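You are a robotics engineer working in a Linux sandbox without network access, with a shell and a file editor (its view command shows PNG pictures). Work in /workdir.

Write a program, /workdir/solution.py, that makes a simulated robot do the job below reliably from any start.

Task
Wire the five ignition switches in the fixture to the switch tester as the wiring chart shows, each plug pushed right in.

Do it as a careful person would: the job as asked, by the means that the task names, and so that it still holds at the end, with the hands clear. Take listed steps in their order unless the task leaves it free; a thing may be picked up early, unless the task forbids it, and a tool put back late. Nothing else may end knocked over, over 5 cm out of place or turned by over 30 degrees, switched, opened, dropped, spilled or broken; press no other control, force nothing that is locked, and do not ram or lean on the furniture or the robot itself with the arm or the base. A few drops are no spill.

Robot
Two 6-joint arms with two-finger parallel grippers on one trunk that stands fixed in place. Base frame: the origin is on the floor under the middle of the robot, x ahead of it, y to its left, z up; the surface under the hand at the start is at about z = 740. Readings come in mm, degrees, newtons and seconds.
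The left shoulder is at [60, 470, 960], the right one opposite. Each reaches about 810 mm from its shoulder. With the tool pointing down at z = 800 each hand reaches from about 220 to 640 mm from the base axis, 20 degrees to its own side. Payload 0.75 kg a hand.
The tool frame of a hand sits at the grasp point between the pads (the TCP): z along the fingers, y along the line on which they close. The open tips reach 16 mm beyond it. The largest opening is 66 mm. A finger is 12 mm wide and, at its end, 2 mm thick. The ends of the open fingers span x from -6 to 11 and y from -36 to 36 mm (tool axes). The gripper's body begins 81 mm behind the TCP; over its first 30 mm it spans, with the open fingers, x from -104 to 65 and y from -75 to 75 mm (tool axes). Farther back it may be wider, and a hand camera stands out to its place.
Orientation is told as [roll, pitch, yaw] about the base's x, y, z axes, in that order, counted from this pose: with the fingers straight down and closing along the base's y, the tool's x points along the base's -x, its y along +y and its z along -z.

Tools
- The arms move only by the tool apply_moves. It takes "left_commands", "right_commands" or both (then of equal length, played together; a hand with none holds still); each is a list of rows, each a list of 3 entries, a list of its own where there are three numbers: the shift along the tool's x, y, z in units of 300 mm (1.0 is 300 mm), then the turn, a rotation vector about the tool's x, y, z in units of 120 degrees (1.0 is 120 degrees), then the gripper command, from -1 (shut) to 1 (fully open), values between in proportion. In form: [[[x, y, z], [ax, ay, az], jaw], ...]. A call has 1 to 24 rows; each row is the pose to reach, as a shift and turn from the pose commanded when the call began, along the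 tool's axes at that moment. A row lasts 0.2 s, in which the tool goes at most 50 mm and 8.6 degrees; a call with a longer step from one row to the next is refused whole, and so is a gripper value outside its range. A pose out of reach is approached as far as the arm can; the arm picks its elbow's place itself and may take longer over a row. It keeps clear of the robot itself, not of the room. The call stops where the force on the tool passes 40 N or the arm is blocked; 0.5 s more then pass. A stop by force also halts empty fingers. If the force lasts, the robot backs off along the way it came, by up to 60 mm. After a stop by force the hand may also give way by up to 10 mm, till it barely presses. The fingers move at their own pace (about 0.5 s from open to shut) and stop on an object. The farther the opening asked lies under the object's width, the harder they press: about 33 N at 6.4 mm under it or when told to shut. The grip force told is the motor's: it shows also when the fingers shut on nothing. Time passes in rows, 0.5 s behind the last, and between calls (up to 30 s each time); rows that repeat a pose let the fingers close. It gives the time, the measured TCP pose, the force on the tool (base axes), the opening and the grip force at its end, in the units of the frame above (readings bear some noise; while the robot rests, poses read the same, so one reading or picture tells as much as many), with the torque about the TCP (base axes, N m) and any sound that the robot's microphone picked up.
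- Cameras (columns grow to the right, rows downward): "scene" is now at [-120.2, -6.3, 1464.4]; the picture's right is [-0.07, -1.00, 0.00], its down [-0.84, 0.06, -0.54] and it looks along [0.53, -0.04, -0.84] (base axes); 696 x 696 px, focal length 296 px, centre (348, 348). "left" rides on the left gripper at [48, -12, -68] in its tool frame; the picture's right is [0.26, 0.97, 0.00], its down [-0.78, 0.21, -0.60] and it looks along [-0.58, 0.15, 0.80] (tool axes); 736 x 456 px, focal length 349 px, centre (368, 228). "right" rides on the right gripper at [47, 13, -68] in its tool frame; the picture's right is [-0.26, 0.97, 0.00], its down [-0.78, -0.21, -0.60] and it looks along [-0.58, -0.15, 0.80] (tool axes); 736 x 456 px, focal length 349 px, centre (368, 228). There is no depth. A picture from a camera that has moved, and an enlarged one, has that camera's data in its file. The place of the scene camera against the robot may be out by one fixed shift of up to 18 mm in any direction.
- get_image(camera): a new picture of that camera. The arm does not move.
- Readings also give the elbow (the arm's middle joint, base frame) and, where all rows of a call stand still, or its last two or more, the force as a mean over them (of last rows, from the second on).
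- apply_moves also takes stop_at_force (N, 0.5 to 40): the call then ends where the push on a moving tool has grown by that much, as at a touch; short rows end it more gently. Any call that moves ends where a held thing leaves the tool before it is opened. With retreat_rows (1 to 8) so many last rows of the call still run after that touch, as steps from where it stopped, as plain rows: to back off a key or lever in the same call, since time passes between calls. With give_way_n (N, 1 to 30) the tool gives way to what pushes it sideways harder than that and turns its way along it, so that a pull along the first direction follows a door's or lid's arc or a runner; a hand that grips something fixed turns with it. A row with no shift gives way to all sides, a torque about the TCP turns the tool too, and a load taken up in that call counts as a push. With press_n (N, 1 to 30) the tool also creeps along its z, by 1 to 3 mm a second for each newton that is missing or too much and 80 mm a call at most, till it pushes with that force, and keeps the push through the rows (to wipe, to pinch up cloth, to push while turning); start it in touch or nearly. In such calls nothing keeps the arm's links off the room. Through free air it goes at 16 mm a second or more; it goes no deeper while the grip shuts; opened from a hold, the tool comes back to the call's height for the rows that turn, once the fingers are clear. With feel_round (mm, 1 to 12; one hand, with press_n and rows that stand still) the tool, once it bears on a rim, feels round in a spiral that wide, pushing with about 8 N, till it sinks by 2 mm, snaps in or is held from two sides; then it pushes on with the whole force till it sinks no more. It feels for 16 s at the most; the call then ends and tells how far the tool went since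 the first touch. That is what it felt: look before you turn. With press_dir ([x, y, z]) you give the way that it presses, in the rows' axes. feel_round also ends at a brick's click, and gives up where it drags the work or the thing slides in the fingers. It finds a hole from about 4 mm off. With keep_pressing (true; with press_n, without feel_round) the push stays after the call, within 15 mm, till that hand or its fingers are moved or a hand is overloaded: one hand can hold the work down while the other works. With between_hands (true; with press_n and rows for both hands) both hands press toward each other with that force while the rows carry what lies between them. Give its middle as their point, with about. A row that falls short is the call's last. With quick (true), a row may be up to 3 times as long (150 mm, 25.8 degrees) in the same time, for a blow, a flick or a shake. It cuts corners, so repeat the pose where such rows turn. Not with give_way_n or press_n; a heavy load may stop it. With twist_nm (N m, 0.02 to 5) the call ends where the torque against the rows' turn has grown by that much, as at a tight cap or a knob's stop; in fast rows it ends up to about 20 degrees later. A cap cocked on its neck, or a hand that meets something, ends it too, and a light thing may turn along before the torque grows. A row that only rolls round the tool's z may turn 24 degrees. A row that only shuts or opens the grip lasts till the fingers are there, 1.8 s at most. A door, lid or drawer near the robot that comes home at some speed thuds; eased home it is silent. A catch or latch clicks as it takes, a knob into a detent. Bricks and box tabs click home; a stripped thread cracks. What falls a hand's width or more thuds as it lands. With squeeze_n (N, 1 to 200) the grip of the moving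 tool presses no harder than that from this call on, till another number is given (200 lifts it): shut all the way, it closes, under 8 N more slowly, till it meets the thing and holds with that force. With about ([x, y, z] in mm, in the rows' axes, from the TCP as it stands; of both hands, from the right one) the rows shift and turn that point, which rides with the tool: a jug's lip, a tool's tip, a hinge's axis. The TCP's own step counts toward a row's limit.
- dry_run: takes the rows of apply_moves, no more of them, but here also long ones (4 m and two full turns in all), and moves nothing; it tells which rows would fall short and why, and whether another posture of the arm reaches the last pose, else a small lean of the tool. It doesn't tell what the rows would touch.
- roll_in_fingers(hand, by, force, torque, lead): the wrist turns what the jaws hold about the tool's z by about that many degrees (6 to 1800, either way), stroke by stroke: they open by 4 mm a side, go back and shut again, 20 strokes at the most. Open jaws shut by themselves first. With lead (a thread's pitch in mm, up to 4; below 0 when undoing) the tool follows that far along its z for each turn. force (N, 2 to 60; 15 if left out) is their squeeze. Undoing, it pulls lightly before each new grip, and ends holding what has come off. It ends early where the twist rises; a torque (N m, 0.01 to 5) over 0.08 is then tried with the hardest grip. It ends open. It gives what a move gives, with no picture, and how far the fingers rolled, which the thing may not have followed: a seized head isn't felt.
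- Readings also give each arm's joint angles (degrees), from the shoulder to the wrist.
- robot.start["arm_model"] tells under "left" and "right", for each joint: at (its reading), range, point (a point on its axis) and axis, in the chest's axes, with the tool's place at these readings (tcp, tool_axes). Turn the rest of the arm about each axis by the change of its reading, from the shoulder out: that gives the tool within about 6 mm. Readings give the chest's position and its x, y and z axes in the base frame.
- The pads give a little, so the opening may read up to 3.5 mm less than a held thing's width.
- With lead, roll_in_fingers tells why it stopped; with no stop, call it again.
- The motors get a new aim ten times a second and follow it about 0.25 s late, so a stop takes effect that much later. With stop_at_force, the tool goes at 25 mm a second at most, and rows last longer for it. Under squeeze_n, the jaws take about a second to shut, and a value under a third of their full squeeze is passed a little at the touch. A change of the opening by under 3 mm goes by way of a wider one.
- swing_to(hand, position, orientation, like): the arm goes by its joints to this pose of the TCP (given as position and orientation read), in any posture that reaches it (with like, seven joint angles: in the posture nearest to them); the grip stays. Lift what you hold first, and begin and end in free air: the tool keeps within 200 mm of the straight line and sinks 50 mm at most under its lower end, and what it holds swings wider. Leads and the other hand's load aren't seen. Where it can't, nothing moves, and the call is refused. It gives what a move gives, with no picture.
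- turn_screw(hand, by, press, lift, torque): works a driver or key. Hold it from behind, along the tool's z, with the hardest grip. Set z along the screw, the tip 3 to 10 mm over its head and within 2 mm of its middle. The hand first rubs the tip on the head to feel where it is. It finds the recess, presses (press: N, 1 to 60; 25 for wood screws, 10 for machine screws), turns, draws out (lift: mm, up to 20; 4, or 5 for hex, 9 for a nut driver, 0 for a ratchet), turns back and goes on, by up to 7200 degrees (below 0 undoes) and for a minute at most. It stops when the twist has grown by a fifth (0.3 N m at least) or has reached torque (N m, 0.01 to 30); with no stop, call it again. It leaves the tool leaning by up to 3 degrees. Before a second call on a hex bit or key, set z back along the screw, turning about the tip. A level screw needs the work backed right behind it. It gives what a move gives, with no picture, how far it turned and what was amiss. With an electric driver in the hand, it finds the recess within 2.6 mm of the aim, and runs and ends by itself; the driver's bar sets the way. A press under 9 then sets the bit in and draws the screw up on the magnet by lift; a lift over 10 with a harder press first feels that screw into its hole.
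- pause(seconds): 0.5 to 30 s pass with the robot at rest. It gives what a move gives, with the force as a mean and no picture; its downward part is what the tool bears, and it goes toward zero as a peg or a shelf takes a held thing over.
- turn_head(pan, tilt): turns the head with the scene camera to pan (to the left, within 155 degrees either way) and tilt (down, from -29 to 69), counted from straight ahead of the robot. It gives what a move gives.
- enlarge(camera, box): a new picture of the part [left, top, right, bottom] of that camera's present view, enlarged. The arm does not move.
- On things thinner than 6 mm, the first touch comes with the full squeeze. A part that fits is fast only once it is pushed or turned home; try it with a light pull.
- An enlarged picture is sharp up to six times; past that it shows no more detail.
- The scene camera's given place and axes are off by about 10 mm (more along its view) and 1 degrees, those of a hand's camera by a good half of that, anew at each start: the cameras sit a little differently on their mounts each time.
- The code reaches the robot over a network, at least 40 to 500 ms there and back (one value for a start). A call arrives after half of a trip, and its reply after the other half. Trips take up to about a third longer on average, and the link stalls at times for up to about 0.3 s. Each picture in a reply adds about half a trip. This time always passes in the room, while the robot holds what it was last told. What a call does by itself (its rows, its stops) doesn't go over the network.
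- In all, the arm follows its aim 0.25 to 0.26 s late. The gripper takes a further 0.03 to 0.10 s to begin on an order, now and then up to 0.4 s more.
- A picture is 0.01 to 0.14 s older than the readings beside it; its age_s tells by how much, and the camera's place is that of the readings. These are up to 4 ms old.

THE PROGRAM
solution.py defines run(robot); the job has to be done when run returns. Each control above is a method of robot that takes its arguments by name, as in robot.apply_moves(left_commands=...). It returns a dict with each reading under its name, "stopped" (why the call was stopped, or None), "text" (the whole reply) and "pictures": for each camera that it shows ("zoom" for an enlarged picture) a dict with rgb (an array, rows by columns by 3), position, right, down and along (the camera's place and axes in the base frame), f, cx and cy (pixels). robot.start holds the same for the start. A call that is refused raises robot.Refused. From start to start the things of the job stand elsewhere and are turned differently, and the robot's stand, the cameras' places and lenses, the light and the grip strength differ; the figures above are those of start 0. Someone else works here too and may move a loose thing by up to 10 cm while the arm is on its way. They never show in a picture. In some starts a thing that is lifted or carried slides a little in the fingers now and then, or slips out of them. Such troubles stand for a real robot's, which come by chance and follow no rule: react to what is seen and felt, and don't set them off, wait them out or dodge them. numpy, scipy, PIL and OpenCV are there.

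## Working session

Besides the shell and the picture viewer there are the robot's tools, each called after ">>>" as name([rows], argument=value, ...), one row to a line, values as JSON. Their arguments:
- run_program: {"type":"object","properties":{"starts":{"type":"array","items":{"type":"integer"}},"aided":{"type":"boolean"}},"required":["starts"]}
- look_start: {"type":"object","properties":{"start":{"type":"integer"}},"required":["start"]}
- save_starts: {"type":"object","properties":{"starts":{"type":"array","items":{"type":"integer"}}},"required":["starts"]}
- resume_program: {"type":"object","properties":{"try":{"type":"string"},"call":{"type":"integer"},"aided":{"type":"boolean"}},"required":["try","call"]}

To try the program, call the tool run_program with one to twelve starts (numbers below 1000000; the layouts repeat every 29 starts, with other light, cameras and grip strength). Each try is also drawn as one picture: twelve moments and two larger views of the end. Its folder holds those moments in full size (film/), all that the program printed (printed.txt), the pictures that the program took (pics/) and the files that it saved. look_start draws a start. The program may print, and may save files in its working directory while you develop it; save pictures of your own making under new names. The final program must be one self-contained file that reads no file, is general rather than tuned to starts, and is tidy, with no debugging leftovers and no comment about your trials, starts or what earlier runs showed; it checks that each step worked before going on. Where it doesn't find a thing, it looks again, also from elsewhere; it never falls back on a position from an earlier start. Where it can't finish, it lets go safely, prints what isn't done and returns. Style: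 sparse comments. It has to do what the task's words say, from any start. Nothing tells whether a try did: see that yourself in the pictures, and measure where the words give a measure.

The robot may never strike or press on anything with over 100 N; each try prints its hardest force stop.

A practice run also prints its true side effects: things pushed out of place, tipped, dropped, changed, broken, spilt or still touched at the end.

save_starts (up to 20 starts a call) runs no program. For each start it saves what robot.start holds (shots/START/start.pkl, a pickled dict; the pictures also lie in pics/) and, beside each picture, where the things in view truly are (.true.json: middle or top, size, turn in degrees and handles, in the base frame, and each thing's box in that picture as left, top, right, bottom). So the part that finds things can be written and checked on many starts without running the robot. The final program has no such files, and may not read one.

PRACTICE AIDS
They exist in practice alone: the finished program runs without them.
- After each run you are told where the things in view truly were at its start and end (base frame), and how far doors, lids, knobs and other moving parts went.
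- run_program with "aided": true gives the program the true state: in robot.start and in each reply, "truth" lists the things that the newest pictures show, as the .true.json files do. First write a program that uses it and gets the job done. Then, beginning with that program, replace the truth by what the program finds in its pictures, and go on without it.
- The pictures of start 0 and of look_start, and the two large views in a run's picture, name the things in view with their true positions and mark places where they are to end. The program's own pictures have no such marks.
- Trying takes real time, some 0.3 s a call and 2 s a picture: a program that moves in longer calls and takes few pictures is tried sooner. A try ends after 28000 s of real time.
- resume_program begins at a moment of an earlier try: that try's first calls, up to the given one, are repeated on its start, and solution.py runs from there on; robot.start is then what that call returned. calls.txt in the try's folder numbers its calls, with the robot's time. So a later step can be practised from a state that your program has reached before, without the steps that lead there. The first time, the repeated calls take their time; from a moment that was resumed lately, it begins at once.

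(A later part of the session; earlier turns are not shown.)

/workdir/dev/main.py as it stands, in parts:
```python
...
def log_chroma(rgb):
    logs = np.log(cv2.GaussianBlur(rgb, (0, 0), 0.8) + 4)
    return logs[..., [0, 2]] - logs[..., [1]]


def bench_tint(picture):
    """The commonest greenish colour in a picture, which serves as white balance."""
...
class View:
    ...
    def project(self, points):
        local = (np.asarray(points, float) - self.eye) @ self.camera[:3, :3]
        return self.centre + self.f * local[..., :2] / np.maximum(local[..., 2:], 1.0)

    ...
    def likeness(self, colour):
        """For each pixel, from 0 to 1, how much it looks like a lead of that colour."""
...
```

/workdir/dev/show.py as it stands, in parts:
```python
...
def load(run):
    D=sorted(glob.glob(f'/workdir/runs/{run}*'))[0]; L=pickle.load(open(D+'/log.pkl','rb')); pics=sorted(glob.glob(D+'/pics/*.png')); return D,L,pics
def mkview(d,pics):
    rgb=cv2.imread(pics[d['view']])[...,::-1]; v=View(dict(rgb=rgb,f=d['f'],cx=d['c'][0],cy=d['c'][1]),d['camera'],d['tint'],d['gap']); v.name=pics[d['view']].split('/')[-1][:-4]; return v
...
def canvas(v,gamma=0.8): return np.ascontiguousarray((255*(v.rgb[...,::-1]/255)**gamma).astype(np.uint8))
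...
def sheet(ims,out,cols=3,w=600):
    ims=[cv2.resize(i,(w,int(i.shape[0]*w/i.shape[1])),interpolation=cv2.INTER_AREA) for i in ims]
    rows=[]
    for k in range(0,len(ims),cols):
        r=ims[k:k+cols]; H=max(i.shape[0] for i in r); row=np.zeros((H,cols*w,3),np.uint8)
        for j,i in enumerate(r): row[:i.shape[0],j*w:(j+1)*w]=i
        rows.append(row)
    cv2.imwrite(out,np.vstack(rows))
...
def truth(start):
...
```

```bash
cd /workdir && cat dev/parts/e_arm.py dev/parts/f_survey.py
```

```text
# ---------------------------------------------------------------- arms

JOINTS = [0, 1, 3, 4, 5, 6]
# A joint moves only once its command is this many degrees past the middle of its dead band.
FRICTION = np.array([0.28, 0.78, 0.3, 0.2, 0.2, 0.28])
SAG = np.array([0.0, -0.3, 0.0, 0.0, 0.0, 0.0])
STIFFNESS = np.array([1.5, 6.5, 5.5, 0.7, 1.3, 0.3])  # N m for each degree
OPEN = 66.0


class Arm:
    """One arm. Its poses are true ones: the readings plus a bias for each joint and a local offset."""

    def __init__(self, robot, side):
        self.robot, self.side = robot, side
        self.sign = 1 if side == "left" else -1
        start, model = robot.start, robot.start["arm_model"][side]
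        chest = pose(start["chest position"], Rotation.from_matrix(np.array(start["chest axes"]).T).as_matrix())
        self.zero, self.range = np.array(model["at"])[JOINTS], np.array(model["range"])[JOINTS]
        self.axes = unit(np.array(model["axis"])[JOINTS]) @ chest[:3, :3].T
        self.pivots = place(chest, np.array(model["point"])[JOINTS])
        self.rest = chest @ pose(model["tcp"], Rotation.from_matrix(np.array(model["tool_axes"]).T).as_matrix())
        self.bias, self.offset = np.zeros(6), np.zeros(3)
        self.opening = OPEN
        self.sounds, self.parked = [], False
        self.take_readings(start)
        self.aim = self.joints.copy()
        picture = start["pictures"][side]
        self.mount = inv(self.reading) @ camera_pose(picture)
        self.tint = bench_tint(picture)

    def forward(self, joints):
        """The tool's pose, and the Jacobian (mm and degrees for each degree)."""
        frame, axes, pivots = np.eye(4), [], []
        for axis, pivot, angle in zip(self.axes, self.pivots, joints - self.zero):
            axes.append(frame[:3, :3] @ axis)
            pivots.append(place(frame, pivot))
            rotation = turn(axis * angle)
            frame = frame @ pose(pivot - rotation @ pivot, rotation)
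        frame = frame @ self.rest
        return frame, np.r_[np.radians(np.cross(axes, frame[:3, 3] - np.array(pivots))).T, np.array(axes).T]

    def inverse(self, goal, joints):
        """Joint angles near the given ones for a pose; None where there are none."""
        weight = np.array([1, 1, 1, 3.0, 3, 3])
        for _ in range(40):
            frame, jacobian = self.forward(joints)
            error = np.r_[goal[:3, 3] - frame[:3, 3], angles(goal[:3, :3] @ frame[:3, :3].T)] * weight
            if norm(error) < 0.01:
                return joints
            jacobian = jacobian * weight[:, None]
            step = np.linalg.solve(jacobian.T @ jacobian + 1e-3 * np.eye(6), jacobian.T @ error)
            joints = joints + step * min(1.0, 20 / np.abs(step).max())
        return None

    def solve(self, goal):
        """Joint angles for a true pose, with the elbow up and the wrist bent down; None if out of reach."""
        goal = shifted(goal, -self.offset)
        reach = goal[:3, 3] - 200 * goal[:3, 2] - self.pivots[1]
        waist = -self.sign * np.degrees(np.arctan2(reach[1], reach[0]))
        seed = np.array([waist, 30, 90, 0, 60, 0.0])
        seed[5] = -angles(self.forward(seed)[0][:3, :3].T @ goal[:3, :3]) @ self.rest[:3, :3].T @ -self.axes[5]
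        joints = self.inverse(goal, seed)
        if joints is None:
            return None
        joints = (joints - self.bias + 180) % 360 - 180
        return joints if joints[4] > 0 else None

    def room_to_spare(self, goal):
        """Degrees between a pose and the nearest joint limit or straight wrist or elbow."""
        joints = self.solve(goal)
        if joints is None:
            return -99.0
        return min((joints - self.range[:, 0]).min(), (self.range[:, 1] - joints).min(), joints[4] - 14, joints[2] - 20)

    @property
    def tool(self):
        return shifted(self.forward(self.joints + self.bias)[0], self.offset)

    def locate(self, seen, known):
        """Takes note that a point seen in the tool frame lies at a known place."""
        self.offset = self.offset + known - place(self.tool, seen)

    def take_readings(self, reply):
        side = self.side
        rotation = Rotation.from_euler("xyz", reply[side + "_orientation"], degrees=True).as_matrix() @ DOWN
        self.reading = pose(reply[side + "_position"], rotation)
        rounded = np.array(reply[side + "_joint angles"])[JOINTS]
        exact = self.inverse(self.reading, rounded)
        self.joints = rounded if exact is None else exact
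        self.gap = reply[side + "_finger_gap"]
        self.force = np.array(reply[side + "_contact_force"])
        self.sounds += [line for line in reply["text"].splitlines() if line.startswith("heard")]

    def heard(self, sound):
        return any(sound in line for line in self.sounds)

    def rows(self, aims):
        back = inv(self.forward(self.aim)[0])
        steps = [back @ self.forward(aim)[0] for aim in aims]
        jaw = float(np.clip(2 * self.opening / OPEN - 1, -1, 1))
        return {self.side + "_commands": [[(step[:3, 3] / 300).tolist(), (angles(step[:3, :3]) / 120).tolist(), jaw]
                                          for step in steps]}

    def reaches(self, *goals):
        """Asks whether poses, given with a little to spare, are within reach and clear of the robot itself."""
        aims = [self.solve(shifted(goal, -8 * X)) for goal in goals]
        if any(aim is None for aim in aims):
            return False
        text = self.robot.dry_run(**self.rows(aims))["text"]
        if 'short' in text: note('  dry', text[:130])
        return "fall short" not in text

    def play(self, aims, opening=None):
        """Commands a series of joint aims. Opening is in mm; 0 grips."""
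        self.opening = self.opening if opening is None else opening
        self.parked = False
        frames = [self.forward(aim)[0] for aim in [self.aim, *aims]]
        steps = [inv(a) @ b for a, b in zip(frames, frames[1:])]
        counts = [int(max(norm(step[:3, 3]) / 47, norm(angles(step[:3, :3])) / 8.2)) + 1 for step in steps]
        aims = [a + (b - a) * (k + 1) / count for a, b, count in zip([self.aim, *aims], aims, counts)
                for k in range(count)]
        for first in range(0, len(aims), 24):
            part = aims[first:first + 24]
            reply = self.robot.apply_moves(**self.rows(part))
            self.take_readings(reply)
            self.aim = part[-1]
            if reply["stopped"] or "out of reach" in reply["text"]:
                self.aim = self.joints.copy()
                raise Trouble(f"the {self.side} arm was stopped: {reply['stopped'] or 'out of reach'}")

    def path(self, start, goal, pace):
        """Joint angles that take the TCP straight from one set of them to another."""
        first, last = self.forward(start)[0], self.forward(goal)[0]
        count = int(np.ceil(max(norm(last[:3, 3] - first[:3, 3]) / pace, 0.01,
                                norm(angles(first[:3, :3].T @ last[:3, :3])) / 7.5, abs(goal[5] - start[5]) / 9)))
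        path = []
        for part in np.arange(1, count + 1) / count:
            blend = start + part * (goal - start)
            wanted = pose(first[:3, 3] + part * (last[:3, 3] - first[:3, 3]), self.forward(blend)[0][:3, :3])
            joints = self.inverse(wanted, blend)
            path.append(blend if joints is None or np.abs(joints - blend).max() > 25 else joints)
        return path

    def move(self, *goals, opening=None, pace=35.0, hold=1, free=True):
        """Goes through poses, leading each joint by what its friction will hold back.

        Where the move ends in free air, the joints' lag also shows how the command has drifted.
        """
        path = [self.joints]
        for goal in goals:
            joints = self.solve(goal)
            if joints is None:
                raise Trouble(f"the {self.side} arm can't reach that far")
            path += self.path(path[-1], joints, pace)
        at, lead, aims = self.joints, self.aim - self.joints - SAG, []
        for joints in path[1:]:
            goes = np.abs(joints - at) > 0.07
            lead = np.where(goes, np.sign(joints - at) * FRICTION, lead)
            at = np.where(goes, joints, at)
            aims.append(joints + SAG + lead)
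        self.play(aims + aims[-1:] * hold, opening)
        if free:
            lag = self.aim - self.joints - SAG
            slid = np.ptp(path, axis=0) > 0.4
            self.aim = self.aim + 0.5 * (np.where(slid, lead, lag.clip(-FRICTION, FRICTION)) - lag)

    def press(self, goal, force):
        """Bears with a force on what is at a pose, by winding each soft joint up for its share."""
        joints = self.solve(goal)
        if joints is None:
            raise Trouble(f"the {self.side} arm can't reach that far")
        jacobian = self.forward(joints)[1]
        lead = np.sign(np.linalg.solve(jacobian, np.r_[force, 0, 0, 0])) * FRICTION
        aim = joints + SAG + lead + np.degrees(force @ jacobian[:3]) / 1000 / STIFFNESS
        self.play([self.aim + part * (aim - self.aim) for part in (0.33, 0.67, 1, 1)])

    def relax(self):
        """Takes the push off whatever the hand bears on."""
        aim = self.joints + SAG + 0.5 * (self.aim - self.joints - SAG).clip(-FRICTION, FRICTION)
        self.play([(self.aim + aim) / 2, aim, aim])

    def set_opening(self, opening):
        self.play([self.aim] * 3, opening)

    def look(self, around=None, half_height=0):
        """A picture from the hand; enlarged round a point of the tool frame if one is given."""
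        if around is None:
            picture = self.robot.get_image(camera=self.side)["pictures"][self.side]
        else:
            whole = self.robot.start["pictures"][self.side]
            size = np.array(whole["rgb"].shape[1::-1])
            local = place(inv(self.mount), around)
            half = size / size[1] * half_height
            middle = np.clip([whole["cx"], whole["cy"]] + whole["f"] * local[:2] / local[2], half, size - half)
            box = np.r_[middle - half, middle + half].round().astype(int).tolist()
            picture = self.robot.enlarge(camera=self.side, box=box)["pictures"]["zoom"]
        return View(picture, self.mount, self.tint, self.gap)

    def calibrate(self, picture=None):
        """Finds how the camera sits on its mount from where the open fingers show."""
        view = self.look() if picture is None else View(picture, self.mount, self.tint)
        fingers = find_fingers(view, OPEN)
        if fingers is not None:
            self.mount = inv(fingers) @ self.mount
        return fingers is not None


# ---------------------------------------------------------------- the workplace

TILT = 27.0
BIAS_SPREAD = np.array([0.8, 0.7, 0.7, 3.5, 3.0, 2.5])


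def tool_rotation(yaw=0.0, tilt=TILT, lean=0.0):
    """Fingers down, tilted toward the heading yaw, and leant about that heading."""
    return turn(yaw * Z) @ turn(lean * X) @ turn(-tilt * Y) @ DOWN


def park(arm):
    arm.move(pose([325, 430 * arm.sign, 1000], tool_rotation(0, 10)), pace=45, hold=0)
    arm.parked = True


class Bench:
    """Where the boxes stand and how the scene camera and the arms err, from all that was seen so far."""

    def __init__(self, robot, arms):
        self.robot, self.arms = robot, arms
        self.picture = robot.start["pictures"]["scene"]
        self.tint = bench_tint(self.picture)
        self.correction = np.eye(4)
        self.panels, self.chart, self.leads = [], None, {}
        self.scene_sightings, self.hand_sightings = [], []

    def look(self, centre, radius):
        whole = View(self.picture, camera_pose(self.picture) @ self.correction, self.tint)
        size = whole.grey.shape[0]
        half = min(size / 2, radius * whole.scale(np.array(centre, float)))
        middle = np.clip(whole.project(centre), half, size - half)
        box = np.r_[middle - half, middle + half].round().astype(int).tolist()
        picture = self.robot.enlarge(camera="scene", box=box)["pictures"]["zoom"]
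        return View(picture, camera_pose(picture) @ self.correction, self.tint)

    def find_panels(self, ahead, radius):
        """Finds the fixture, with its light labels, and the tester, with its dark ones."""
        spots, found = [], {}
        for y in (230, 0, -230):
            view = self.look([ahead, y, SOCKET_Z], radius)
            spots += [spot for spot in view.on_level(find_rings(view), SOCKET_Z)
                      if all(norm(spot - other) > 10 for other in spots)]
        for frame, length in socket_rows(np.array(spots)):
            view, panel = self.look(frame[:3, 3] + 10 * Z, 150), Panel(frame)
            start = shifted(frame, (frame[:3, 3] - view.eye) * (200 / length - 1))
            seen, agree = panel.fit(view, start, start, [30, 30, 30, 1.5, 0.01, 1.5], labels=False)
            if len(agree) > 180:
                panel.learn(view, seen)
                found[panel.light] = panel, (view, view.camera.copy(), view.project(place(seen, SOCKETS)))
        if len(found) == 2:
            self.panels, self.scene_sightings = zip(found[False], found[True])
            self.adjust()
        return len(found) == 2

    def adjust(self):
        """Fits the scene camera's error, the boxes' places and the joints' biases to all sightings."""
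        def apply(x):
            self.correction = pose(x[:3], turn(x[3:6]))
            for panel, part in zip(self.panels, x[6:12].reshape(2, 3)):
                panel.origin = pose([*part[:2], SOCKET_Z], turn(part[2] * Z))
            for arm, bias in zip(self.arms, x[12:].reshape(2, 6)):
                arm.bias = bias.copy()

        def misfit(x):
            apply(x)
            errors = [x[:3] / 14, x[3:6] / 0.8, x[12:] / np.tile(BIAS_SPREAD, 2)]
            for panel, (view, camera, pixels) in zip(self.panels, self.scene_sightings):
                view.camera = camera @ self.correction
                errors.append((view.project(place(panel.origin, SOCKETS)) - pixels).ravel() / 0.7)
            for arm, joints, panel, moved, seen, point, doubt in self.hand_sightings:
                face, frame = arm.forward(joints + arm.bias)[0] @ seen, panel.origin @ moved
                errors += [(place(face, point) - place(frame, point)) / 1.5,
                           np.degrees(face[:3, 1] - frame[:3, 1]) / doubt]
            return np.concatenate(errors)

        start = np.concatenate([self.correction[:3, 3], angles(self.correction[:3, :3])]
                               + [[*panel.origin[:2, 3], heading(panel.origin)] for panel in self.panels]
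                               + [arm.bias for arm in self.arms])
        apply(least_squares(misfit, start, method="lm").x)

    def sight(self, arm, panel, view, reach, learn=True):
        """Finds a face in a hand's view and corrects that arm by it. Returns the face in the tool frame."""
        prior = inv(arm.tool) @ panel.frame
        start = panel.search(view, prior, reach) if reach else prior
        spread = [30, 30, 30, 4, 0.05, 4] if learn else [1.5, 4, 4, 0.2, 0.05, 0.1]
        seen, agree = panel.fit(view, start, prior, spread, place(inv(prior), np.zeros(3)))
        if len(agree) < max(50, 0.55 * panel.in_sight(view, seen)):
            return None
        point = agree.mean(0)
        if learn:
            doubt = 0.3 + 15 / (agree[:, 1].std() + 1)
            self.hand_sightings.append((arm, arm.joints, panel, panel.moved, seen, point, doubt))
            self.adjust()
        arm.locate(place(seen, point), place(panel.frame, point))
        return seen

    def inspect(self, arm, panel):
        """Looks at a face from several sides, which shows how that arm's joints err."""
        found = 0
        for back, aside, height, yaw, tilt in ((125, 0, 125, 0, 32), (110, -40, 115, 35, 15), (115, 70, 85, -25, 42),
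                                               (150, 30, 140, 0, 25), (150, -30, 150, 15, 30), (110, 0, 150, 0, 15)):
            goal = panel.frame @ pose([-back, aside * arm.sign, height], tool_rotation(yaw * arm.sign, tilt))
            if found < 3 and arm.room_to_spare(goal) > 3:
                arm.move(goal, opening=10)
                found += self.sight(arm, panel, arm.look(), 60) is not None
        arm.offset = np.zeros(3)
        park(arm)
        if not found:
            raise Trouble(f"the {arm.side} camera did not find the sockets")

    def survey(self):
        if not any(self.find_panels(*region) for region in ((500, 175), (560, 190), (440, 190), (520, 240))):
            raise Trouble("the fixture and the tester were not found")
        middle = np.mean([panel.frame[:3, 3] for panel in self.panels], 0)
        for aside, radius in ((0, 270), (0, 380), (120, 280), (-120, 280), (0, 320)):
            self.chart = self.chart or read_chart(self.look(middle + [190, aside, 150], radius), *self.panels)
        if not self.chart:
            raise Trouble("the chart could not be read")
        for panel in self.panels:
            self.inspect(self.arm_for(panel), panel)

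    def arm_for(self, panel):
        return self.arms[int(panel.frame[1, 3] < np.mean([other.frame[1, 3] for other in self.panels]))]

    def check_sockets(self):
        """Sees which plugs are in their sockets, and how deep."""
        for side, panel in enumerate(self.panels):
            view = self.look(panel.frame[:3, 3], 150)
            panel.follow(view)
            depths = {sockets[side]: panel.plug_depth(view, sockets[side], colour)
                      for colour, sockets in self.chart.items()}
            panel.taken = {index: short for index, short in depths.items() if short is not None}

    def overview(self, regions=((380, 250, 330), (380, -250, 330))):
        """Maps the leads on the bench. Returns, for each colour, the poses of its lying plugs, plainest first."""
        views = [self.look([x, y, TABLE], radius) for x, y, radius in regions]
        bare, in_front = np.ones((2, *CELLS.shape[:2]), bool)
        for panel, other in itertools.permutations(self.panels):
            local = place(inv(panel.frame), CELLS)
            bare &= (local[..., 0] < 0) | (np.abs(local[..., 1]) > 140 + 0.5 * local[..., 0])
            in_front &= (local[..., 0] < 0) | (norm(local, axis=2) > norm(CELLS - other.frame[:3, 3], axis=2))
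        plugs = {}
        for colour in COLOURS:
            maps = [sample(view.likeness(colour), view.project(CELLS)) * view.sees(CELLS) * bare for view in views]
            self.leads[colour] = np.max(maps, 0)
            parts, _ = ndimage.label(ndimage.maximum_filter(self.leads[colour] > 0.4, 15))
            lengths = [0] + [max(side.stop - side.start for side in box) for box in ndimage.find_objects(parts)]
            doubt = 0.15 * (CELL * np.array(lengths) < 130)[parts] + 0.3 * ~in_front
            found = [(score - on_map(doubt, plug[None, :3, 3])[0], plug)
                     for view, like in zip(views, maps) for score, plug in plugs_on_bench(view, colour, like)]
            known = [panel.seat(index) for panel, index in zip(self.panels, self.chart[colour]) if index in panel.taken]
            plugs[colour] = []
            for score, plug in sorted(found, key=lambda item: -item[0]):
                spots = [views[0].on_level(views[0].project(other[:3, 3]), LYING) for other in known]
                if score > 0.55 and len(known) < 2 and all(25 < norm(plug[:3, 3] - spot) < 620 for spot in spots):
                    known.append(plug)
                    plugs[colour].append(plug)
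                    if score < 0.9: note(f'  weak {colour} {score:.2f}', plug[:3, 3])
        return plugs

    def clutter(self, colour):
        """A map over CELLS of all leads but one."""
        return np.max([like for other, like in self.leads.items() if other != colour], 0)


def on_map(values, points):
    cells = (points[..., :2] - CELLS[0, 0, :2]) / CELL
    return ndimage.map_coordinates(values, [cells[..., 0], cells[..., 1]], order=1)
```

```bash
cd /workdir && cat dev/parts/g_grasp.py dev/parts/h_job.py
```

```text
# ---------------------------------------------------------------- picking up

# Where a well held plug lies in the tool frame.
WELL_HELD = pose([3.9, 0, 10.9], tool_rotation().T)


def box_points(low, high, step=12.0):
    return grid(*(np.linspace(a, b, int((b - a) / step) + 2) for a, b in zip(low, high)))


def finger_points(opening, ups):
    return np.array([[x, side * (opening / 2 + thick), 16 - up] for up in ups for side in (-1, 1)
                     for x in (-1.4 - 0.36 * up, 8.3 + 0.2 * up) for thick in (0, 2.5 + 0.43 * min(up, 48))])


HAND = np.concatenate([box_points((-24, -76, -112), (24, 76, -78)), box_points((-104, -25, -150), (-20, 25, -95), 25),
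                       box_points((24, -26, -100), (66, 26, -63), 20), box_points((-35, -35, -210), (35, 35, -112), 35)])
FIXTURE = [((0, -135, -60), (90, 135, 35)), ((22, -116, 0), (68, 116, 74))]
TESTER = [((0, -135, -60), (90, 135, 75))]
WIRED = [((-40, -7, -7), (0, 7, 7)), ((-62, -5, -16), (-40, 5, 0))]


def clearance(bench, tool, opening):
    """The least distance from the hand to the boxes and to the plugs that are in them."""
    points = place(tool, np.r_[HAND, finger_points(opening, range(0, 91, 10))])
    least = np.inf
    for panel, boxes in zip(bench.panels, (FIXTURE, TESTER)):
        local = place(inv(panel.frame), points)
        for low, high in boxes + [box + SOCKETS[index] for index in panel.taken for box in WIRED]:
            beyond = np.maximum(np.subtract(low, local), local - high)
            least = min(least, (norm(beyond.clip(0), axis=1) + beyond.max(1).clip(None, 0)).min())
    return least


def attitude(plug):
    """A plug's roll, counted from its nearest flat side, and its pitch."""
    roll, pitch, _ = Rotation.from_matrix(plug[:3, :3]).as_euler("xyz", degrees=True)
    return (roll + 45) % 90 - 45, pitch


class Grasp:
    """The tool's pose round a lying plug, with the fingertips down on what the plug lies on."""

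    def __init__(self, plug, yaw, tilt, lean):
        rotation = tool_rotation(heading(plug) + yaw, tilt, lean)
        self.up = turn((heading(plug) + yaw) * Z) @ turn(lean * X) @ Z
        self.narrow = 15 + 0.1 * abs((lean - attitude(plug)[0] + 45) % 90 - 45) + 0.15 * abs(yaw)
        self.wide = self.narrow + 8
        tool = pose(plug[:3, 3] - rotation @ WELL_HELD[:3, 3], rotation)
        spare = place(tool, finger_points(self.narrow, [0]))[:, 2].min() - (plug[2, 3] - BODY[2])
        self.tool = shifted(tool, -self.up * min(spare, 0) / self.up[2])
        self.hover = shifted(self.tool, 60 * Z - 40 * plug[:3, 0] * [plug[0, 3] > 320, 1, 0])

    def above(self, height):
        return shifted(self.tool, height * self.up)


def plan_grasp(bench, arm, plug):
    """The plainest grasp that the arm reaches and that keeps clear of the boxes, or None."""
    roll, pitch = attitude(plug)
    square = np.clip(TILT - pitch, 18, 38)
    options = sorted((abs(yaw) / 10 + yaw ** 2 / 300 + abs(lean) / 6 + abs(tilt) / 3
                      + max(0, abs((lean - roll + 45) % 90 - 45) - 24) / 3, yaw, tilt, lean)
                     for yaw in range(-30, 31, 6) for tilt in (0, -6, 7) for lean in range(-42, 43, 6))
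    least, best = 40, None
    for cost, yaw, tilt, lean in options:
        if cost >= least:
            break
        grasp = Grasp(plug, yaw, square + tilt, lean)
        room = min(clearance(bench, grasp.tool, grasp.narrow), clearance(bench, grasp.above(6), grasp.wide))
        cost += 0.5 * max(0, 11 - room) + 3 * max(0, 5 - room)
        cost += 0.15 * max(0, 190 - place(grasp.tool, HAND)[:, 0].min())
        if cost < least:
            spare = min(arm.room_to_spare(tool) for tool in (grasp.tool, grasp.hover))
            cost += 0.5 * max(0, 8 - spare)
            if spare > 2 and cost < least and (grasp.tool[0, 3] > 320 or arm.reaches(grasp.hover, grasp.tool)):
                least, best = cost, grasp
                best.info = (round(cost, 1), round(room), yaw, tilt, lean)
    return best


def find_lying(arm, colour, plug, reach):
    """Looks from the hand for a lying plug near where it is expected, and returns its pose."""
    view, tool = arm.look(), arm.tool
    steps = np.arange(-1, 1.01, 1 / 14) * reach
    frames = [inv(tool) @ shifted(plug, up * Z) @ pose(rotation=turn(yaw * Z))
              for yaw in (-24, -12, 0, 12, 24) for up in (-8, 0, 8, 18)]
    score, frame = search_plug(view, colour, frames, grid(steps, steps, [0]) @ tool[:3, :3])
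    ray = frame[:3, 3] - view.eye
    level = pose(view.eye + ray * (plug[2, 3] - place(tool, view.eye)[2]) / (tool[2, :3] @ ray), frame[:3, :3])
    fits = [fit_plug(view, colour, start @ pose(rotation=turn(roll * X)), level, [8, 8, 3, 15, 4, 10])
            for start in (level, frame) for roll in (0, -30, 30)]
    frame, found = max(fits, key=lambda fit: fit[1])
    note(f'  lying {score:.2f} {found:.0f}', place(tool, frame[:3, 3]) - plug[:3, 3], angles(plug[:3, :3].T @ (tool @ frame)[:3, :3]))
    if score < 0.5 or found < 28:
        raise Trouble(f"the {colour} plug is not where it was")
    return tool @ frame


def find_held(arm, colour, expected):
    """The pose of the plug in the fingers."""
    if arm.gap < 8:
        raise Trouble(f"the {colour} plug is not in the fingers")
    view = arm.look(expected[:3, 3], 90)
    steps = np.arange(-7, 7.1)
    fits = []
    for pitch in (0, -15, 15):
        frames = [expected @ pose(rotation=turn((pitch + more) * Y)) for more in (0, -5, 5)]
        _, frame = search_plug(view, colour, frames, grid(steps, [0], steps))
        square = pose(frame[:3, 3] * [1, 0, 1], WELL_HELD[:3, :3])
        fits.append(fit_plug(view, colour, frame, square, [5, 0.15, 5, 0.5, 6, 0.5]))
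    frame, found = max(fits, key=lambda fit: fit[1])
    note(f'  held {found:.0f}', place(inv(WELL_HELD), frame[:3, 3]), angles(WELL_HELD[:3, :3].T @ frame[:3, :3]), 'gap', arm.gap)
    if found < 22:
        raise Trouble(f"the {colour} plug was not seen in the fingers")
    return frame


def pick(bench, arm, colour, plug):
    """Picks a plug up and returns its pose in the tool frame."""
    def planned():
        grasp = plan_grasp(bench, arm, plug)
        if grasp is None:
            raise Trouble(f"the {arm.side} hand can't get at the {colour} plug")
        return grasp

    arm.offset = np.zeros(3)
    grasp = planned()
    arm.move(shifted(grasp.hover, 70 * Z + max(0, 290 - plug[0, 3]) * X), grasp.hover, opening=grasp.wide, pace=45)
    seen = find_lying(arm, colour, plug, 35)
    arm.offset = (plug - seen)[:3, 3].clip(-6, 6)
    plug = shifted(seen, arm.offset)
    grasp = planned()
    arm.move(shifted(grasp.above(10), 18 * Z - 8 * plug[:3, 0]), opening=grasp.wide, pace=20)
    plug = find_lying(arm, colour, plug, 12)
    grasp = planned()

    # The fingers narrow above any cable that lies beside the plug, and only then go right down.
    arm.move(grasp.above(18), grasp.above(12), grasp.above(5), opening=grasp.wide, pace=7)
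    note('  grasp', *grasp.info, 'err', (arm.tool - grasp.above(5))[:3, 3] @ plug[:3, :3], arm.force)
    arm.set_opening(grasp.narrow)
    arm.move(grasp.above(-1.5), pace=4, free=False)
    note('  down', arm.gap, 'err', (arm.tool - grasp.tool)[:3, 3] @ plug[:3, :3], arm.force)
    arm.set_opening(0)
    expected = pose(place(inv(arm.tool), plug[:3, 3]) * [1, 0, 1], WELL_HELD[:3, :3])
    away = -X * max(0, 30 - clearance(bench, grasp.tool, grasp.wide))
    arm.move(shifted(grasp.tool, 45 * Z + away), pace=20)
    return find_held(arm, colour, expected)


def put_down(bench, arm, colour, held, side):
    """Lays the held plug on a bare patch in front of a box."""
    panel, sign = bench.panels[side], bench.arm_for(bench.panels[side]).sign
    here = arm.tool @ held
    busy = ndimage.gaussian_filter(bench.clutter(colour), 16)
    spots = grid(np.arange(300, panel.frame[0, 3] - 100, 10), sign * np.arange(40, 400, 10), [LYING + 1.5])
    outward = sign * (spots[:, 1] - here[1, 3])
    costs = 4000 * on_map(busy, spots) + norm(spots - here[:3, 3], axis=1) + 2 * outward.clip(0)
    for spot, yaw in itertools.product(spots[np.argsort(costs)], (70, 45, 90)):
        tool = pose(rotation=tool_rotation(yaw * sign))
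        tool = shifted(tool, spot - place(tool, held[:3, 3]))
        tool = shifted(tool, Z * max(0, TABLE + 1 - place(tool, finger_points(13, [0]))[:, 2].min()))
        if min(arm.room_to_spare(shifted(tool, up * Z)) for up in (0, 60)) > 5 and clearance(bench, tool, 30) > 25:
            note('  put down', spot, yaw)
            arm.move(shifted(arm.tool, [-25, 0, 15]), shifted(tool, 55 * Z), shifted(tool, 15 * Z), pace=30)
            arm.move(tool, pace=6, free=False)
            return
# ---------------------------------------------------------------- plugging in

PIN = PIN_TIP - BODY[0]
HOME = 0.8
HIGH = 0.5
LEAD = 490.0


def check_hold(arm, colour, held):
    """Raises Trouble unless the plug lies square and far enough forward in the fingers."""
    ahead, _, up = place(inv(WELL_HELD), held[:3, 3])
    pitch = angles(WELL_HELD[:3, :3].T @ held[:3, :3])[1]
    if not (10 < arm.gap < 13.5 and -4.5 < ahead < 9 and -6.5 < up and -14 < pitch < 16):
        raise Trouble(f"the {colour} plug lies badly in the fingers")


class Insertion:
    """Brings a held plug to its socket and pushes it home."""

    def __init__(self, bench, colour, side, held):
        self.bench, self.colour, self.held = bench, colour, held
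        self.panel, self.index = bench.panels[side], bench.chart[colour][side]
        self.arm = bench.arm_for(self.panel)
        self.lean = 0

        def cost(lean):
            self.lean = lean
            spare = min(self.arm.room_to_spare(self.tool_for(*where)) for where in ((-18, 0), (20, 0), (35, 75)))
            return abs(lean) / 6 + max(0, 12 - spare)

        self.lean = min(range(-36, 37, 6), key=cost)

    def tool_for(self, short, up=0.0, aside=0.0):
        """The tool's pose with the pin's tip on the socket's axis, that far short of home."""
        pitch = angles(WELL_HELD[:3, :3].T @ self.held[:3, :3])[1]
        rotation = self.panel.frame[:3, :3] @ tool_rotation(0, np.clip(TILT + pitch, 19, 38), self.lean)
        tip = place(self.panel.seat(self.index, short, aside, up), PIN_TIP * X)
        return pose(tip - rotation @ place(self.held, PIN_TIP * X), rotation)

    def miss(self):
        """The pin's tip against its home, in the panel's axes."""
        return place(inv(self.panel.seat(self.index)) @ self.arm.tool @ self.held, PIN_TIP * X) - PIN_TIP * X

    def sight(self, reach, learn=False):
        view = self.arm.look()
        view.held = None if self.arm.opening else self.held
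        before = self.miss()
        seen = self.bench.sight(self.arm, self.panel, view, reach, learn)
        note('  sight', seen is not None, before, '->', self.miss())
        return seen is not None

    def approach(self, opening):
        arm = self.arm
        arm.offset = np.zeros(3)
        way = [] if opening else [shifted(arm.tool, [-20, 0, 45])]
        for short, up, aside in ((35, 75, 0), (55, 90, -25 * arm.sign), (45, 60, 25 * arm.sign)):
            arm.move(*way, self.tool_for(short, up, aside), opening=opening)
            way = []
            if arm.gap < 8:
                raise Trouble(f"the {self.colour} plug slipped out")
            if self.sight(20, learn=True):
                return
        raise Trouble("the sockets were not seen from the hand")

    def aim(self):
        """Stops just short of the socket, having come at it from behind so that no joint has slack left."""
        arm = self.arm
        arm.move(self.tool_for(PIN + 22), self.tool_for(PIN + 10), pace=15)
        self.held = find_held(arm, self.colour, self.held)
        check_hold(arm, self.colour, self.held)
        self.sight(6)
        for short in (6.0, 4.0, 2.5, 1.5):
            arm.move(self.tool_for(PIN + short, HIGH), pace=4)
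            note('  aim', self.miss())
            if norm(self.miss()[1:] - [0, HIGH]) < 0.9:
                break
        if norm(self.miss()[1:] - [0, HIGH]) > 1.8:
            return False
        arm.move(self.tool_for(PIN - 4, HIGH), pace=3, free=False)
        note('  enter', self.miss(), arm.force)
        return True

    def push(self):
        """Pushes harder step by step till the plug snaps in; gives up if it is blocked or slides off."""
        arm = self.arm
        arm.sounds = []
        try:
            for force, least in ((5, -99), (9, -8), (13, -6.8), (17, -5.5), (20, -4), (23, -3)):
                snapped = arm.heard("snap") or self.miss()[0] > -0.5 and force > 17
                arm.press(self.tool_for(-self.miss()[0] - 1), force * self.panel.frame[:3, 0])
                note('  more' if snapped else '  push', force, self.miss(), arm.force, arm.sounds)
                if snapped or self.miss()[0] < least or norm(self.miss()[1:]) > 5:
                    break
            arm.relax()
        except Trouble:
            pass
        return arm.heard("snap") and not arm.heard("pop")

    def insert(self):
        if not any(self.aim() and self.push() for _ in range(7)):
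            raise Trouble(f"the {self.colour} plug did not go in")

    def plug_in(self):
        check_hold(self.arm, self.colour, self.held)
        self.approach(0)
        self.insert()

    def press_home(self):
        """Takes hold of a plug that stands out of its socket and pushes it again."""
        arm, short = self.arm, self.panel.taken[self.index]
        self.approach(25)
        arm.move(self.tool_for(short + 1, 25), pace=20)
        self.sight(6)
        arm.move(self.tool_for(short + 1, 10), self.tool_for(short + 1), pace=6)
        arm.set_opening(0)
        self.held = find_held(arm, self.colour, self.held)
        self.push()


def let_go(arm):
    """Opens the hand and takes it out of the way."""
    if arm.opening < 24:
        arm.set_opening(26)
    tool = arm.tool
    if tool[2, 3] < 900:
        back = np.clip(325 - tool[0, 3], -45, 90)
        arm.move(shifted(tool, 25 * Z - 15 * tool[:3, 2]), shifted(tool, [back, 0, max(40, 900 - tool[2, 3])]), hold=0)
    park(arm)


# ---------------------------------------------------------------- the job

def wired_course(bench, colour):
    """Points along which a lead will lie once both its ends are in."""
    first, last = (panel.seat(index, 25) for panel, index in zip(bench.panels, bench.chart[colour]))
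    t = np.linspace(0, 1, 40)[:, None]
    for bulge in range(40, 400, 10):
        a, b = (end[:2, 3] - bulge * end[:2, 0] for end in (first, last))
        course = (1 - t) ** 3 * first[:2, 3] + 3 * t * (1 - t) * ((1 - t) * a + t * b) + t ** 3 * last[:2, 3]
        if norm(np.diff(course, axis=0), axis=1).sum() > LEAD:
            break
    return course


def best_order(bench, plugs):
    """The order of leads in which the wired ones are least in the way of plugs that still lie."""
    def harm(colour, later):
        course = wired_course(bench, colour)
        total = 0.0
        for plug in plugs[later]:
            distance = norm(course - plug[:2, 3], axis=1)
            total += np.exp(-(distance.min() / 40) ** 2) + 2 * np.exp(-(distance[[0, -1]].min() / 70) ** 2) + plug[0, 3] / 1000
        return total

    harms = {pair: harm(*pair) for pair in itertools.permutations(plugs, 2)}
    return min(itertools.permutations(plugs), key=lambda order: sum(map(harms.get, itertools.combinations(order, 2))))


def next_plug(bench, plugs, current, failures):
    """The plug to do next, as (colour, side, pose). A lead that is begun is finished first, unless it keeps failing."""
    plugs = {colour: lying for colour, lying in plugs.items() if lying}
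    if not plugs:
        return None
    free = {colour: [side for side, panel in enumerate(bench.panels) if bench.chart[colour][side] not in panel.taken]
            for colour in plugs}
    colour = min(best_order(bench, plugs), key=lambda colour: (
        failures[colour] // 4, colour != current, len(free[colour]), len(free[colour]) - len(plugs[colour])))
    across = bench.panels[1].frame[:3, 3] - bench.panels[0].frame[:3, 3]
    lying = sorted(plugs[colour], key=lambda plug: plug[:3, 3] @ across)
    if len(lying) < len(free[colour]):
        return colour, int((lying[0][:3, 3] - bench.panels[0].frame[:3, 3]) @ across > across @ across / 2), lying[0]

    def drag(option):
        seat = bench.panels[option[0]].seat(bench.chart[colour][option[0]], 60)
        return max(norm((seat - plug)[:3, 3]) for plug in lying if plug is not option[1] or len(lying) == 1)

    return colour, *min(zip(free[colour], lying), key=drag)


def fetch_and_plug_in(bench, colour, side, plug):
    arm = bench.arm_for(bench.panels[side])
    if plan_grasp(bench, arm, plug) is None:
        arm = bench.arm_for(bench.panels[1 - side])
    held = WELL_HELD
    try:
        held = pick(bench, arm, colour, plug)
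        if arm is not bench.arm_for(bench.panels[side]):
            raise Trouble(f"the {colour} plug has to be handed over")
        Insertion(bench, colour, side, held).plug_in()
    except Trouble:
        if arm.opening == 0 and arm.gap > 3:
            put_down(bench, arm, colour, held, side)
        raise


def unfinished(bench):
    return [(colour, side) for colour, sockets in bench.chart.items() for side, panel in enumerate(bench.panels)
            if panel.taken.get(sockets[side], np.inf) > HOME]


def wire(bench):
    failures, current, pressed = dict.fromkeys(COLOURS, 0), None, []
    for _ in range(30):
        bench.check_sockets()
        if not unfinished(bench):
            break
        standing = [(colour, side) for colour, side in unfinished(bench)
                    if bench.chart[colour][side] in bench.panels[side].taken and pressed.count((colour, side)) < 2]
        try:
            if standing:
                note('PRESS', standing)
                current = standing[0][0]
                pressed.append(standing[0])
                Insertion(bench, *standing[0], WELL_HELD).press_home()
                continue
            choice = (next_plug(bench, bench.overview(), current, failures)
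                      or next_plug(bench, bench.overview([(380, y, 220) for y in (380, 0, -380)]), current, failures))
            if choice is None:
                note('NOTHING')
                break
            current = choice[0]
            note(current, choice[1], choice[2][:3, 3], round(heading(choice[2])))
            fetch_and_plug_in(bench, *choice)
        except Trouble as trouble:
            note('TROUBLE', trouble)
            failures[current] += 1
        finally:
            for arm in bench.arms:
                if not arm.parked:
                    let_go(arm)


def run(robot):
    arms = [Arm(robot, side) for side in ("left", "right")]
    for arm in arms:
        arm.calibrate(robot.start["pictures"][arm.side])
        park(arm)
    bench = Bench(robot, arms)
    bench.survey()
    wire(bench)
    note('END', unfinished(bench))
```

```bash
cd /workdir && cat dev/show.py && cat dev/ov.py && cat dev/hooks.py && cat dev/wrapper.py && cat dev/sum.sh && cat dev/s1.py && ls runs | tail -20; nproc
```

```text
import sys,pickle,glob,cv2,numpy as np
import main as M
from main import *
def load(run):
    D=sorted(glob.glob(f'/workdir/runs/{run}*'))[0]; L=pickle.load(open(D+'/log.pkl','rb')); pics=sorted(glob.glob(D+'/pics/*.png')); return D,L,pics
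def mkview(d,pics):
    rgb=cv2.imread(pics[d['view']])[...,::-1]; v=View(dict(rgb=rgb,f=d['f'],cx=d['c'][0],cy=d['c'][1]),d['camera'],d['tint'],d['gap']); v.name=pics[d['view']].split('/')[-1][:-4]; return v
def mkpanel(d):
    p=Panel(d['panel'].get('frame')); p.__dict__.update({k:v for k,v in d['panel'].items() if k!='frame'}); return p
def canvas(v,gamma=0.8): return np.ascontiguousarray((255*(v.rgb[...,::-1]/255)**gamma).astype(np.uint8))
def dots(im,v,P,col,r=0):
    for u in v.project(P).reshape(-1,2):
        if np.all(np.abs(u)<5000): cv2.circle(im,(int(u[0]),int(u[1])),r,col,-1)
def drawplug(im,v,fr,col=(255,0,255),r=1):
    P=plug_outline(place(inv(fr),v.eye),1.0)[0]; dots(im,v,place(fr,P),col,r); dots(im,v,place(fr,[[23,0,0]]),(0,255,255),r+1)
def fin(im,v,txt=''):
    if v.gap is not None or im.shape[0]==456: im=np.ascontiguousarray(im[::-1,::-1])
    cv2.putText(im,v.name+' '+txt,(4,18),0,0.6,(255,0,255),2); return im
def sheet(ims,out,cols=3,w=600):
    ims=[cv2.resize(i,(w,int(i.shape[0]*w/i.shape[1])),interpolation=cv2.INTER_AREA) for i in ims]
    rows=[]
    for k in range(0,len(ims),cols):
        r=ims[k:k+cols]; H=max(i.shape[0] for i in r); row=np.zeros((H,cols*w,3),np.uint8)
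        for j,i in enumerate(r): row[:i.shape[0],j*w:(j+1)*w]=i
        rows.append(row)
    cv2.imwrite(out,np.vstack(rows))
def overlays(run,lo=0,hi=9999,kinds=('fit_plug','fit','plugs_on_bench')):
    D,L,pics=load(run); ims={}
    for name,a,k,r,t in L:
        if name not in kinds: continue
        d=a[1] if name=='fit' else a[0]
        if d['view'] is None or not lo<=int(pics[d['view']].split('/')[-1].split('_')[0])<=hi: continue
        if d['view'] not in ims: v=mkview(d,pics); ims[d['view']]=[canvas(v),v,'']
        e=ims[d['view']]; im,v=e[:2]
        if name=='fit_plug': drawplug(im,v,r[0]); e[2]+=f' P{r[1]:.0f}'
        if name=='fit': dots(im,v,place(r[0],r[1]),(0,0,255)); e[2]+=f' S{len(r[1])}'
        if name=='plugs_on_bench':
            for sc,fr in r:
                u=v.project(place(fr,[[0,0,0],[35,0,0]])).astype(int); cv2.arrowedLine(im,tuple(u[0]),tuple(u[1]),(255,0,255),1); cv2.putText(im,f'{a[1][0]}{sc:.2f}',tuple(u[0]+[-10,-12]),0,0.5,(0,0,0),1)
    return [fin(*e) for e in ims.values()]
def truth(start):
    import json
    T=json.load(open(f'/workdir/shots/{start%29}/pics/000_scene.true.json'))['things']
    out={}
    for x in T:
        if x['name'] in ('switch fixture','switch tester'):
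            h=(x['yaw']+180)%180-90; R=turn(h*Z); out[x['name'].split()[1]]=pose(np.r_[x['centre'][:2],780]-45*R[:,0],R)
    out['plugs']={c:[np.array(x['centre']) for x in T if x['name']==c+' plug'] for c in COLOURS}
    return out
def reading(r,side): return pose(r[side+'_position'],Rotation.from_euler('xyz',r[side+'_orientation'],degrees=True).as_matrix()@DOWN)
def scatter(sets,title='',size=(300,300)):
    im=np.full((size[1],size[0],3),255,np.uint8); A=np.concatenate([np.c_[x,y] for x,y in sets]); lo,hi=A.min(0),A.max(0); lo=lo-0.05*(hi-lo); hi=hi+0.05*(hi-lo)
    px=lambda p:(int((p[0]-lo[0])/(hi[0]-lo[0])*size[0]),int(size[1]-(p[1]-lo[1])/(hi[1]-lo[1])*size[1]))
    cv2.line(im,px([0,lo[1]]),px([0,hi[1]]),(200,200,200)); cv2.line(im,px([lo[0],0]),px([hi[0],0]),(200,200,200))
    for (x,y),c in zip(sets,[(200,0,0),(0,0,200),(0,140,0),(0,0,0),(160,0,160),(0,160,160)]*9):
        for p in zip(x,y): cv2.circle(im,px(p),1,c,-1)
    cv2.putText(im,title,(3,12),0,0.42,(0,0,0)); cv2.putText(im,f'x {lo[0]:.2f}..{hi[0]:.2f} y {lo[1]:.2f}..{hi[1]:.2f}',(3,size[1]-4),0,0.42,(0,0,0)); cv2.rectangle(im,(0,0),size,(0,0,0)); return im
if __name__=='__main__':
    a=sys.argv; ims=overlays(a[1],int(a[2]),int(a[3]),*([a[6].split(',')] if len(a)>6 else []))
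    sheet(ims,'/workdir/view/a.png',int(a[4]) if len(a)>4 else 3,int(a[5]) if len(a)>5 else 600); print(len(ims))
from show import *
run=sys.argv[1]; D,L,pics=load(run)
n=lambda i:int(pics[i].split('/')[-1].split('_')[0])
ims=[]
for a in sys.argv[4:]:
    i=int(a.rstrip('r')); o=[] if a.endswith('r') else overlays(run,n(i),n(i))
    if not o:
        im=cv2.imread(pics[i]); o=[np.ascontiguousarray(im[::-1,::-1]) if im.shape[0]==456 else im]
    cv2.putText(o[0],f'[{i}]',(4,44),0,0.7,(0,255,255),2); ims+=o
sheet(ims,'/workdir/view/a.png',int(sys.argv[2]),int(sys.argv[3]))
import sys,pickle,time,numpy as np
import main as M
LOG=[]; N=[2]; T=[0.]
def slim(v):
    if isinstance(v,M.View): return dict(view=v.tag,camera=v.camera.copy(),tint=v.tint,gap=v.gap,held=v.held,f=v.f,c=v.centre)
    if isinstance(v,M.Panel): return dict(panel={k:(x.copy() if isinstance(x,(set,dict)) else x) for k,x in v.__dict__.items() if k!='labels'})
    if callable(v) or (isinstance(v,np.ndarray) and v.size>5000): return None
    return v
def wrap(owner,name):
    f=getattr(owner,name)
    def g(*a,**k):
        args=[slim(x) for x in a]; r=f(*a,**k); LOG.append((name,args,{n:slim(x) for n,x in k.items()},r,T[0])); return r
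    setattr(owner,name,g)
oi=M.View.__init__
def init(self,picture,*a,**k): oi(self,picture,*a,**k); self.tag=picture.get('tag')
M.View.__init__=init
for n in ('fit_plug','plugs_on_bench','read_chart','find_rings','find_fingers'): wrap(M,n)
wrap(M.Panel,'fit')
op=M.Arm.play
def play(self,aims,*a,**k):
    try: op(self,aims,*a,**k)
    finally: LOG.append(('play',[self.side],{},dict(aim=np.array(aims[-1]),joints=self.joints.copy(),force=self.force,tool=self.tool,gap=self.gap,J=self.forward(self.joints)[1]),T[0]))
M.Arm.play=play
class Spy:
    def __init__(s,r): s.r=r; s.start=r.start; s.Refused=r.Refused; s.n=0; s.last=r.start
    def __getattr__(s,name):
        f=getattr(s.r,name)
        def g(**k):
            r=f(**k); s.n+=1; s.last=r; T[0]=r.get('time',T[0])
            for p in r.get('pictures',{}).values(): N[0]+=1; p['tag']=N[0]
            LOG.append(('call',name,k,{a:b for a,b in r.items() if a!='pictures'},s.n))
            if 'time' in r:
                extra=[l for l in r['text'].split('\n') if not any(l.startswith(x) for x in ('time','left_','right_','chest','head')) and 'joints allow' not in l and 'stops so far' not in l and 'heard: snap'!=l]
                if extra or r['stopped']: print('   !! call',s.n,'t',r['time'],r['stopped'],extra)
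            return r
        return g
def save():
    pickle.dump(LOG,open('log.pkl','wb'))
np.set_printoptions(precision=1,suppress=True,linewidth=200)

def note(*a): print(f'[{N[0]}]',*a)
M.note=note
import sys; sys.path.insert(0,'/workdir/dev')
import hooks, traceback
import main as M
def run(robot):
    sys.stdout=open('log.txt','w')
    try: M.run(hooks.Spy(robot))
    except Exception: traceback.print_exc(file=sys.stdout)
    hooks.save(); sys.stdout.close(); sys.stdout=sys.__stdout__
#!/bin/sh
# usage: sum.sh RUN   -> short digest of each start
for d in /workdir/runs/$1_*; do
  echo "== $(basename $d): picks $(grep -c ' grasp ' $d/log.txt) aims $(grep -c ' enter ' $d/log.txt) snaps $(grep -c ' more ' $d/log.txt)"
  grep -E "PRESS|TROUBLE|END|NOTH|!!|Error|File|put down|DRAG|done" $d/log.txt | cut -c1-${2:-130} | head -${3:-25}
  grep depth $d/log.txt | tail -10 | sed -E 's/.*depth ([a-z]{1})[a-z]* [0-9.]+ [0-9]+ \[ *([-0-9.]+) .*\[ *[-0-9.]+ +([-0-9.]+) +([-0-9.]+) *\]/\1 \2 (\3,\4)/' | tr '\n' ' '; echo
done
from show import *
M.note=lambda *a: print(*a)
np.set_printoptions(precision=2,suppress=True)
chart={'red':(0,1),'yellow':(1,0),'green':(2,3),'blue':(3,4),'white':(4,2)}
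import sys
for run in sys.argv[1:]:
    D,L,pics=load(run)
    P={}
    for name,a,k,r,t in L:
        if name=='fit' and a[0]['panel']['light'] is not None: P[a[0]['panel']['light']]=mkpanel(a[0])
        if name=='plugs_on_bench': cam=a[0]
    zs=[r for name,a,k,r,t in L if name=='call' and a=='enlarge']
    import json
    for side in (0,1):
        f=pics[-2+side]; j=json.load(open(f[:-4]+'.json')); 
        v=View(dict(rgb=cv2.imread(f)[...,::-1],f=j['f'],cx=j['cx'],cy=j['cy']),cam['camera'],cam['tint'])
        p=P[bool(side)]; p.follow(v)
        for c,s in chart.items(): print(c,p.plug_depth(v,s[side],c))
011_start0
011_start1
011_start4
012_start0
012_start1
012_start12
013_start12
014_start0
014_start1
014_start12
015_start11
015_start15
015_start18
015_start2
015_start23
015_start28
015_start3
015_start5
015_start6
015_start7
2
```

```bash
cd /workdir && grep -n "white\|NOTHING\|END" runs/015_start5/log.txt | head; ls runs/015_start5/pics | tail -20; ls shots/5 shots/5/pics; cat shots/5/pics/*scene*.true.json | head -c 1500
```

```text
220:[117] NOTHING
221:[117] END [('white', 0), ('white', 1)]
350_left.json
350_left.png
352_zoom.json
352_zoom.png
353_left.json
353_left.png
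368_zoom.json
368_zoom.png
369_zoom.json
369_zoom.png
370_zoom.json
370_zoom.png
371_zoom.json
371_zoom.png
372_zoom.json
372_zoom.png
373_zoom.json
373_zoom.png
374_zoom.json
374_zoom.png
shots/5:
pics
start.pkl

shots/5/pics:
000_left.json
000_left.png
000_left.true.json
000_right.json
000_right.png
000_right.true.json
000_scene.json
000_scene.png
000_scene.true.json
{"time_s": 0.0, "things": [{"name": "red lead", "centre": [430.0, -43.0, 744.0], "corners": [[423.0, -284.0, 746.0], [354.0, 186.0, 746.0], [354.0, 186.0, 746.0], [423.0, -284.0, 746.0]], "top_z": 747.0, "box": [278, 383, 462, 420]}, {"name": "red plug", "centre": [344.0, 204.0, 746.0], "size": [13.0, 13.0, 46.0], "yaw": -44.0, "tilt": 90, "foot_top_z": [740.0, 753.0], "box": [261, 418, 279, 429]}, {"name": "red plug", "centre": [420.0, -305.0, 746.0], "size": [13.0, 13.0, 46.0], "yaw": 12.0, "tilt": 90, "foot_top_z": [740.0, 753.0], "box": [462, 395, 480, 402]}, {"name": "yellow lead", "centre": [486.0, 59.0, 743.0], "corners": [[497.0, -192.0, 746.0], [475.0, 310.0, 746.0], [475.0, 310.0, 746.0], [497.0, -192.0, 746.0]], "top_z": 747.0, "box": [239, 374, 422, 382]}, {"name": "yellow plug", "centre": [474.0, 331.0, 746.0], "size": [13.0, 13.0, 46.0], "yaw": -27.0, "tilt": 90, "foot_top_z": [740.0, 753.0], "box": [222, 378, 239, 384]}, {"name": "yellow plug", "centre": [498.0, -212.0, 746.0], "size": [13.0, 13.0, 46.0], "yaw": -180.0, "tilt": 90, "foot_top_z": [740.0, 753.0], "box": [422, 372, 439, 378]}, {"name": "green lead", "centre": [322.0, -96.0, 743.0], "corners": [[339.0, -342.0, 747.0], [324.0, 145.0, 747.0], [324.0, 145.0, 747.0], [339.0, -342.0, 747.0]], "top_z": 747.0, "box": [293, 421, 494, 446]}, {"name": "green plug", "centre": [333.0, 164.0, 747.0], "size": [13.0, 13.0, 46.0], "yaw": -110.0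, "tilt": 90, "foot_top_z": [740.0, 753.0], "box": [277, 423, 294, 432]
```

```bash
cd /workdir/dev && cat > w1.py <<'EOF'
from show import *
np.set_printoptions(precision=3,suppress=True,linewidth=200)
D,L,pics=load(sys.argv[1])
ims=[]
seen=set()
for name,a,k,r,t in L:
    if name=='plugs_on_bench' and a[1]=='white' and a[0]['view'] in [int(x) for x in sys.argv[2:]]:
        v=mkview(a[0],pics); print(a[0]['view'],'tint',v.tint, [(round(s,2),f[:2,3]) for s,f in r], 'own tint', bench_tint(dict(rgb=v.rgb)))
        ch=log_chroma(v.rgb)-v.tint
        for p in truth(int(sys.argv[1].split('start')[1]))['plugs']['white']:
            u=v.project(p).astype(int)
            if 0<u[0]<690 and 0<u[1]<690: print(p,u,ch[u[1],u[0]],v.rgb[u[1],u[0]], 'bench',ch[u[1]+25,u[0]],v.rgb[u[1]+25,u[0]])
        ims+=[canvas(v,1),np.dstack([(v.likeness('white')*255).astype(np.uint8)]*3)]
sheet(ims,'/workdir/view/a.png',2,600)
EOF
python3 w1.py 015_start5 113 114 115 116 117
```

```text
113 tint [-0.003 -0.008] [] own tint [-0.157 -0.107]
[304. 336. 746.] [233 418] [-0.032  0.007] [160. 167. 166.] bench [-0.151 -0.093] [132. 155. 140.]
114 tint [-0.003 -0.008] [] own tint [-0.157 -0.107]
[ 305. -200.  746.] [311 416] [-0.175 -0.105] [102. 123. 109.] bench [-0.149 -0.092] [141. 165. 149.]
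115 tint [-0.003 -0.008] [] own tint [-0.157 -0.107]
[304. 336. 746.] [381 453] [-0.029  0.003] [166. 172. 171.] bench [-0.161 -0.102] [121. 144. 128.]
116 tint [-0.003 -0.008] [] own tint [-0.157 -0.107]
[ 305. -200.  746.] [688 450] [-0.172 -0.099] [102. 122. 109.] bench [-0.15  -0.097] [140. 164. 147.]
117 tint [-0.003 -0.008] [] own tint [-0.157 -0.107]
[ 305. -200.  746.] [ 86 452] [-0.175 -0.101] [104. 125. 112.] bench [-0.151 -0.093] [141. 165. 149.]
```

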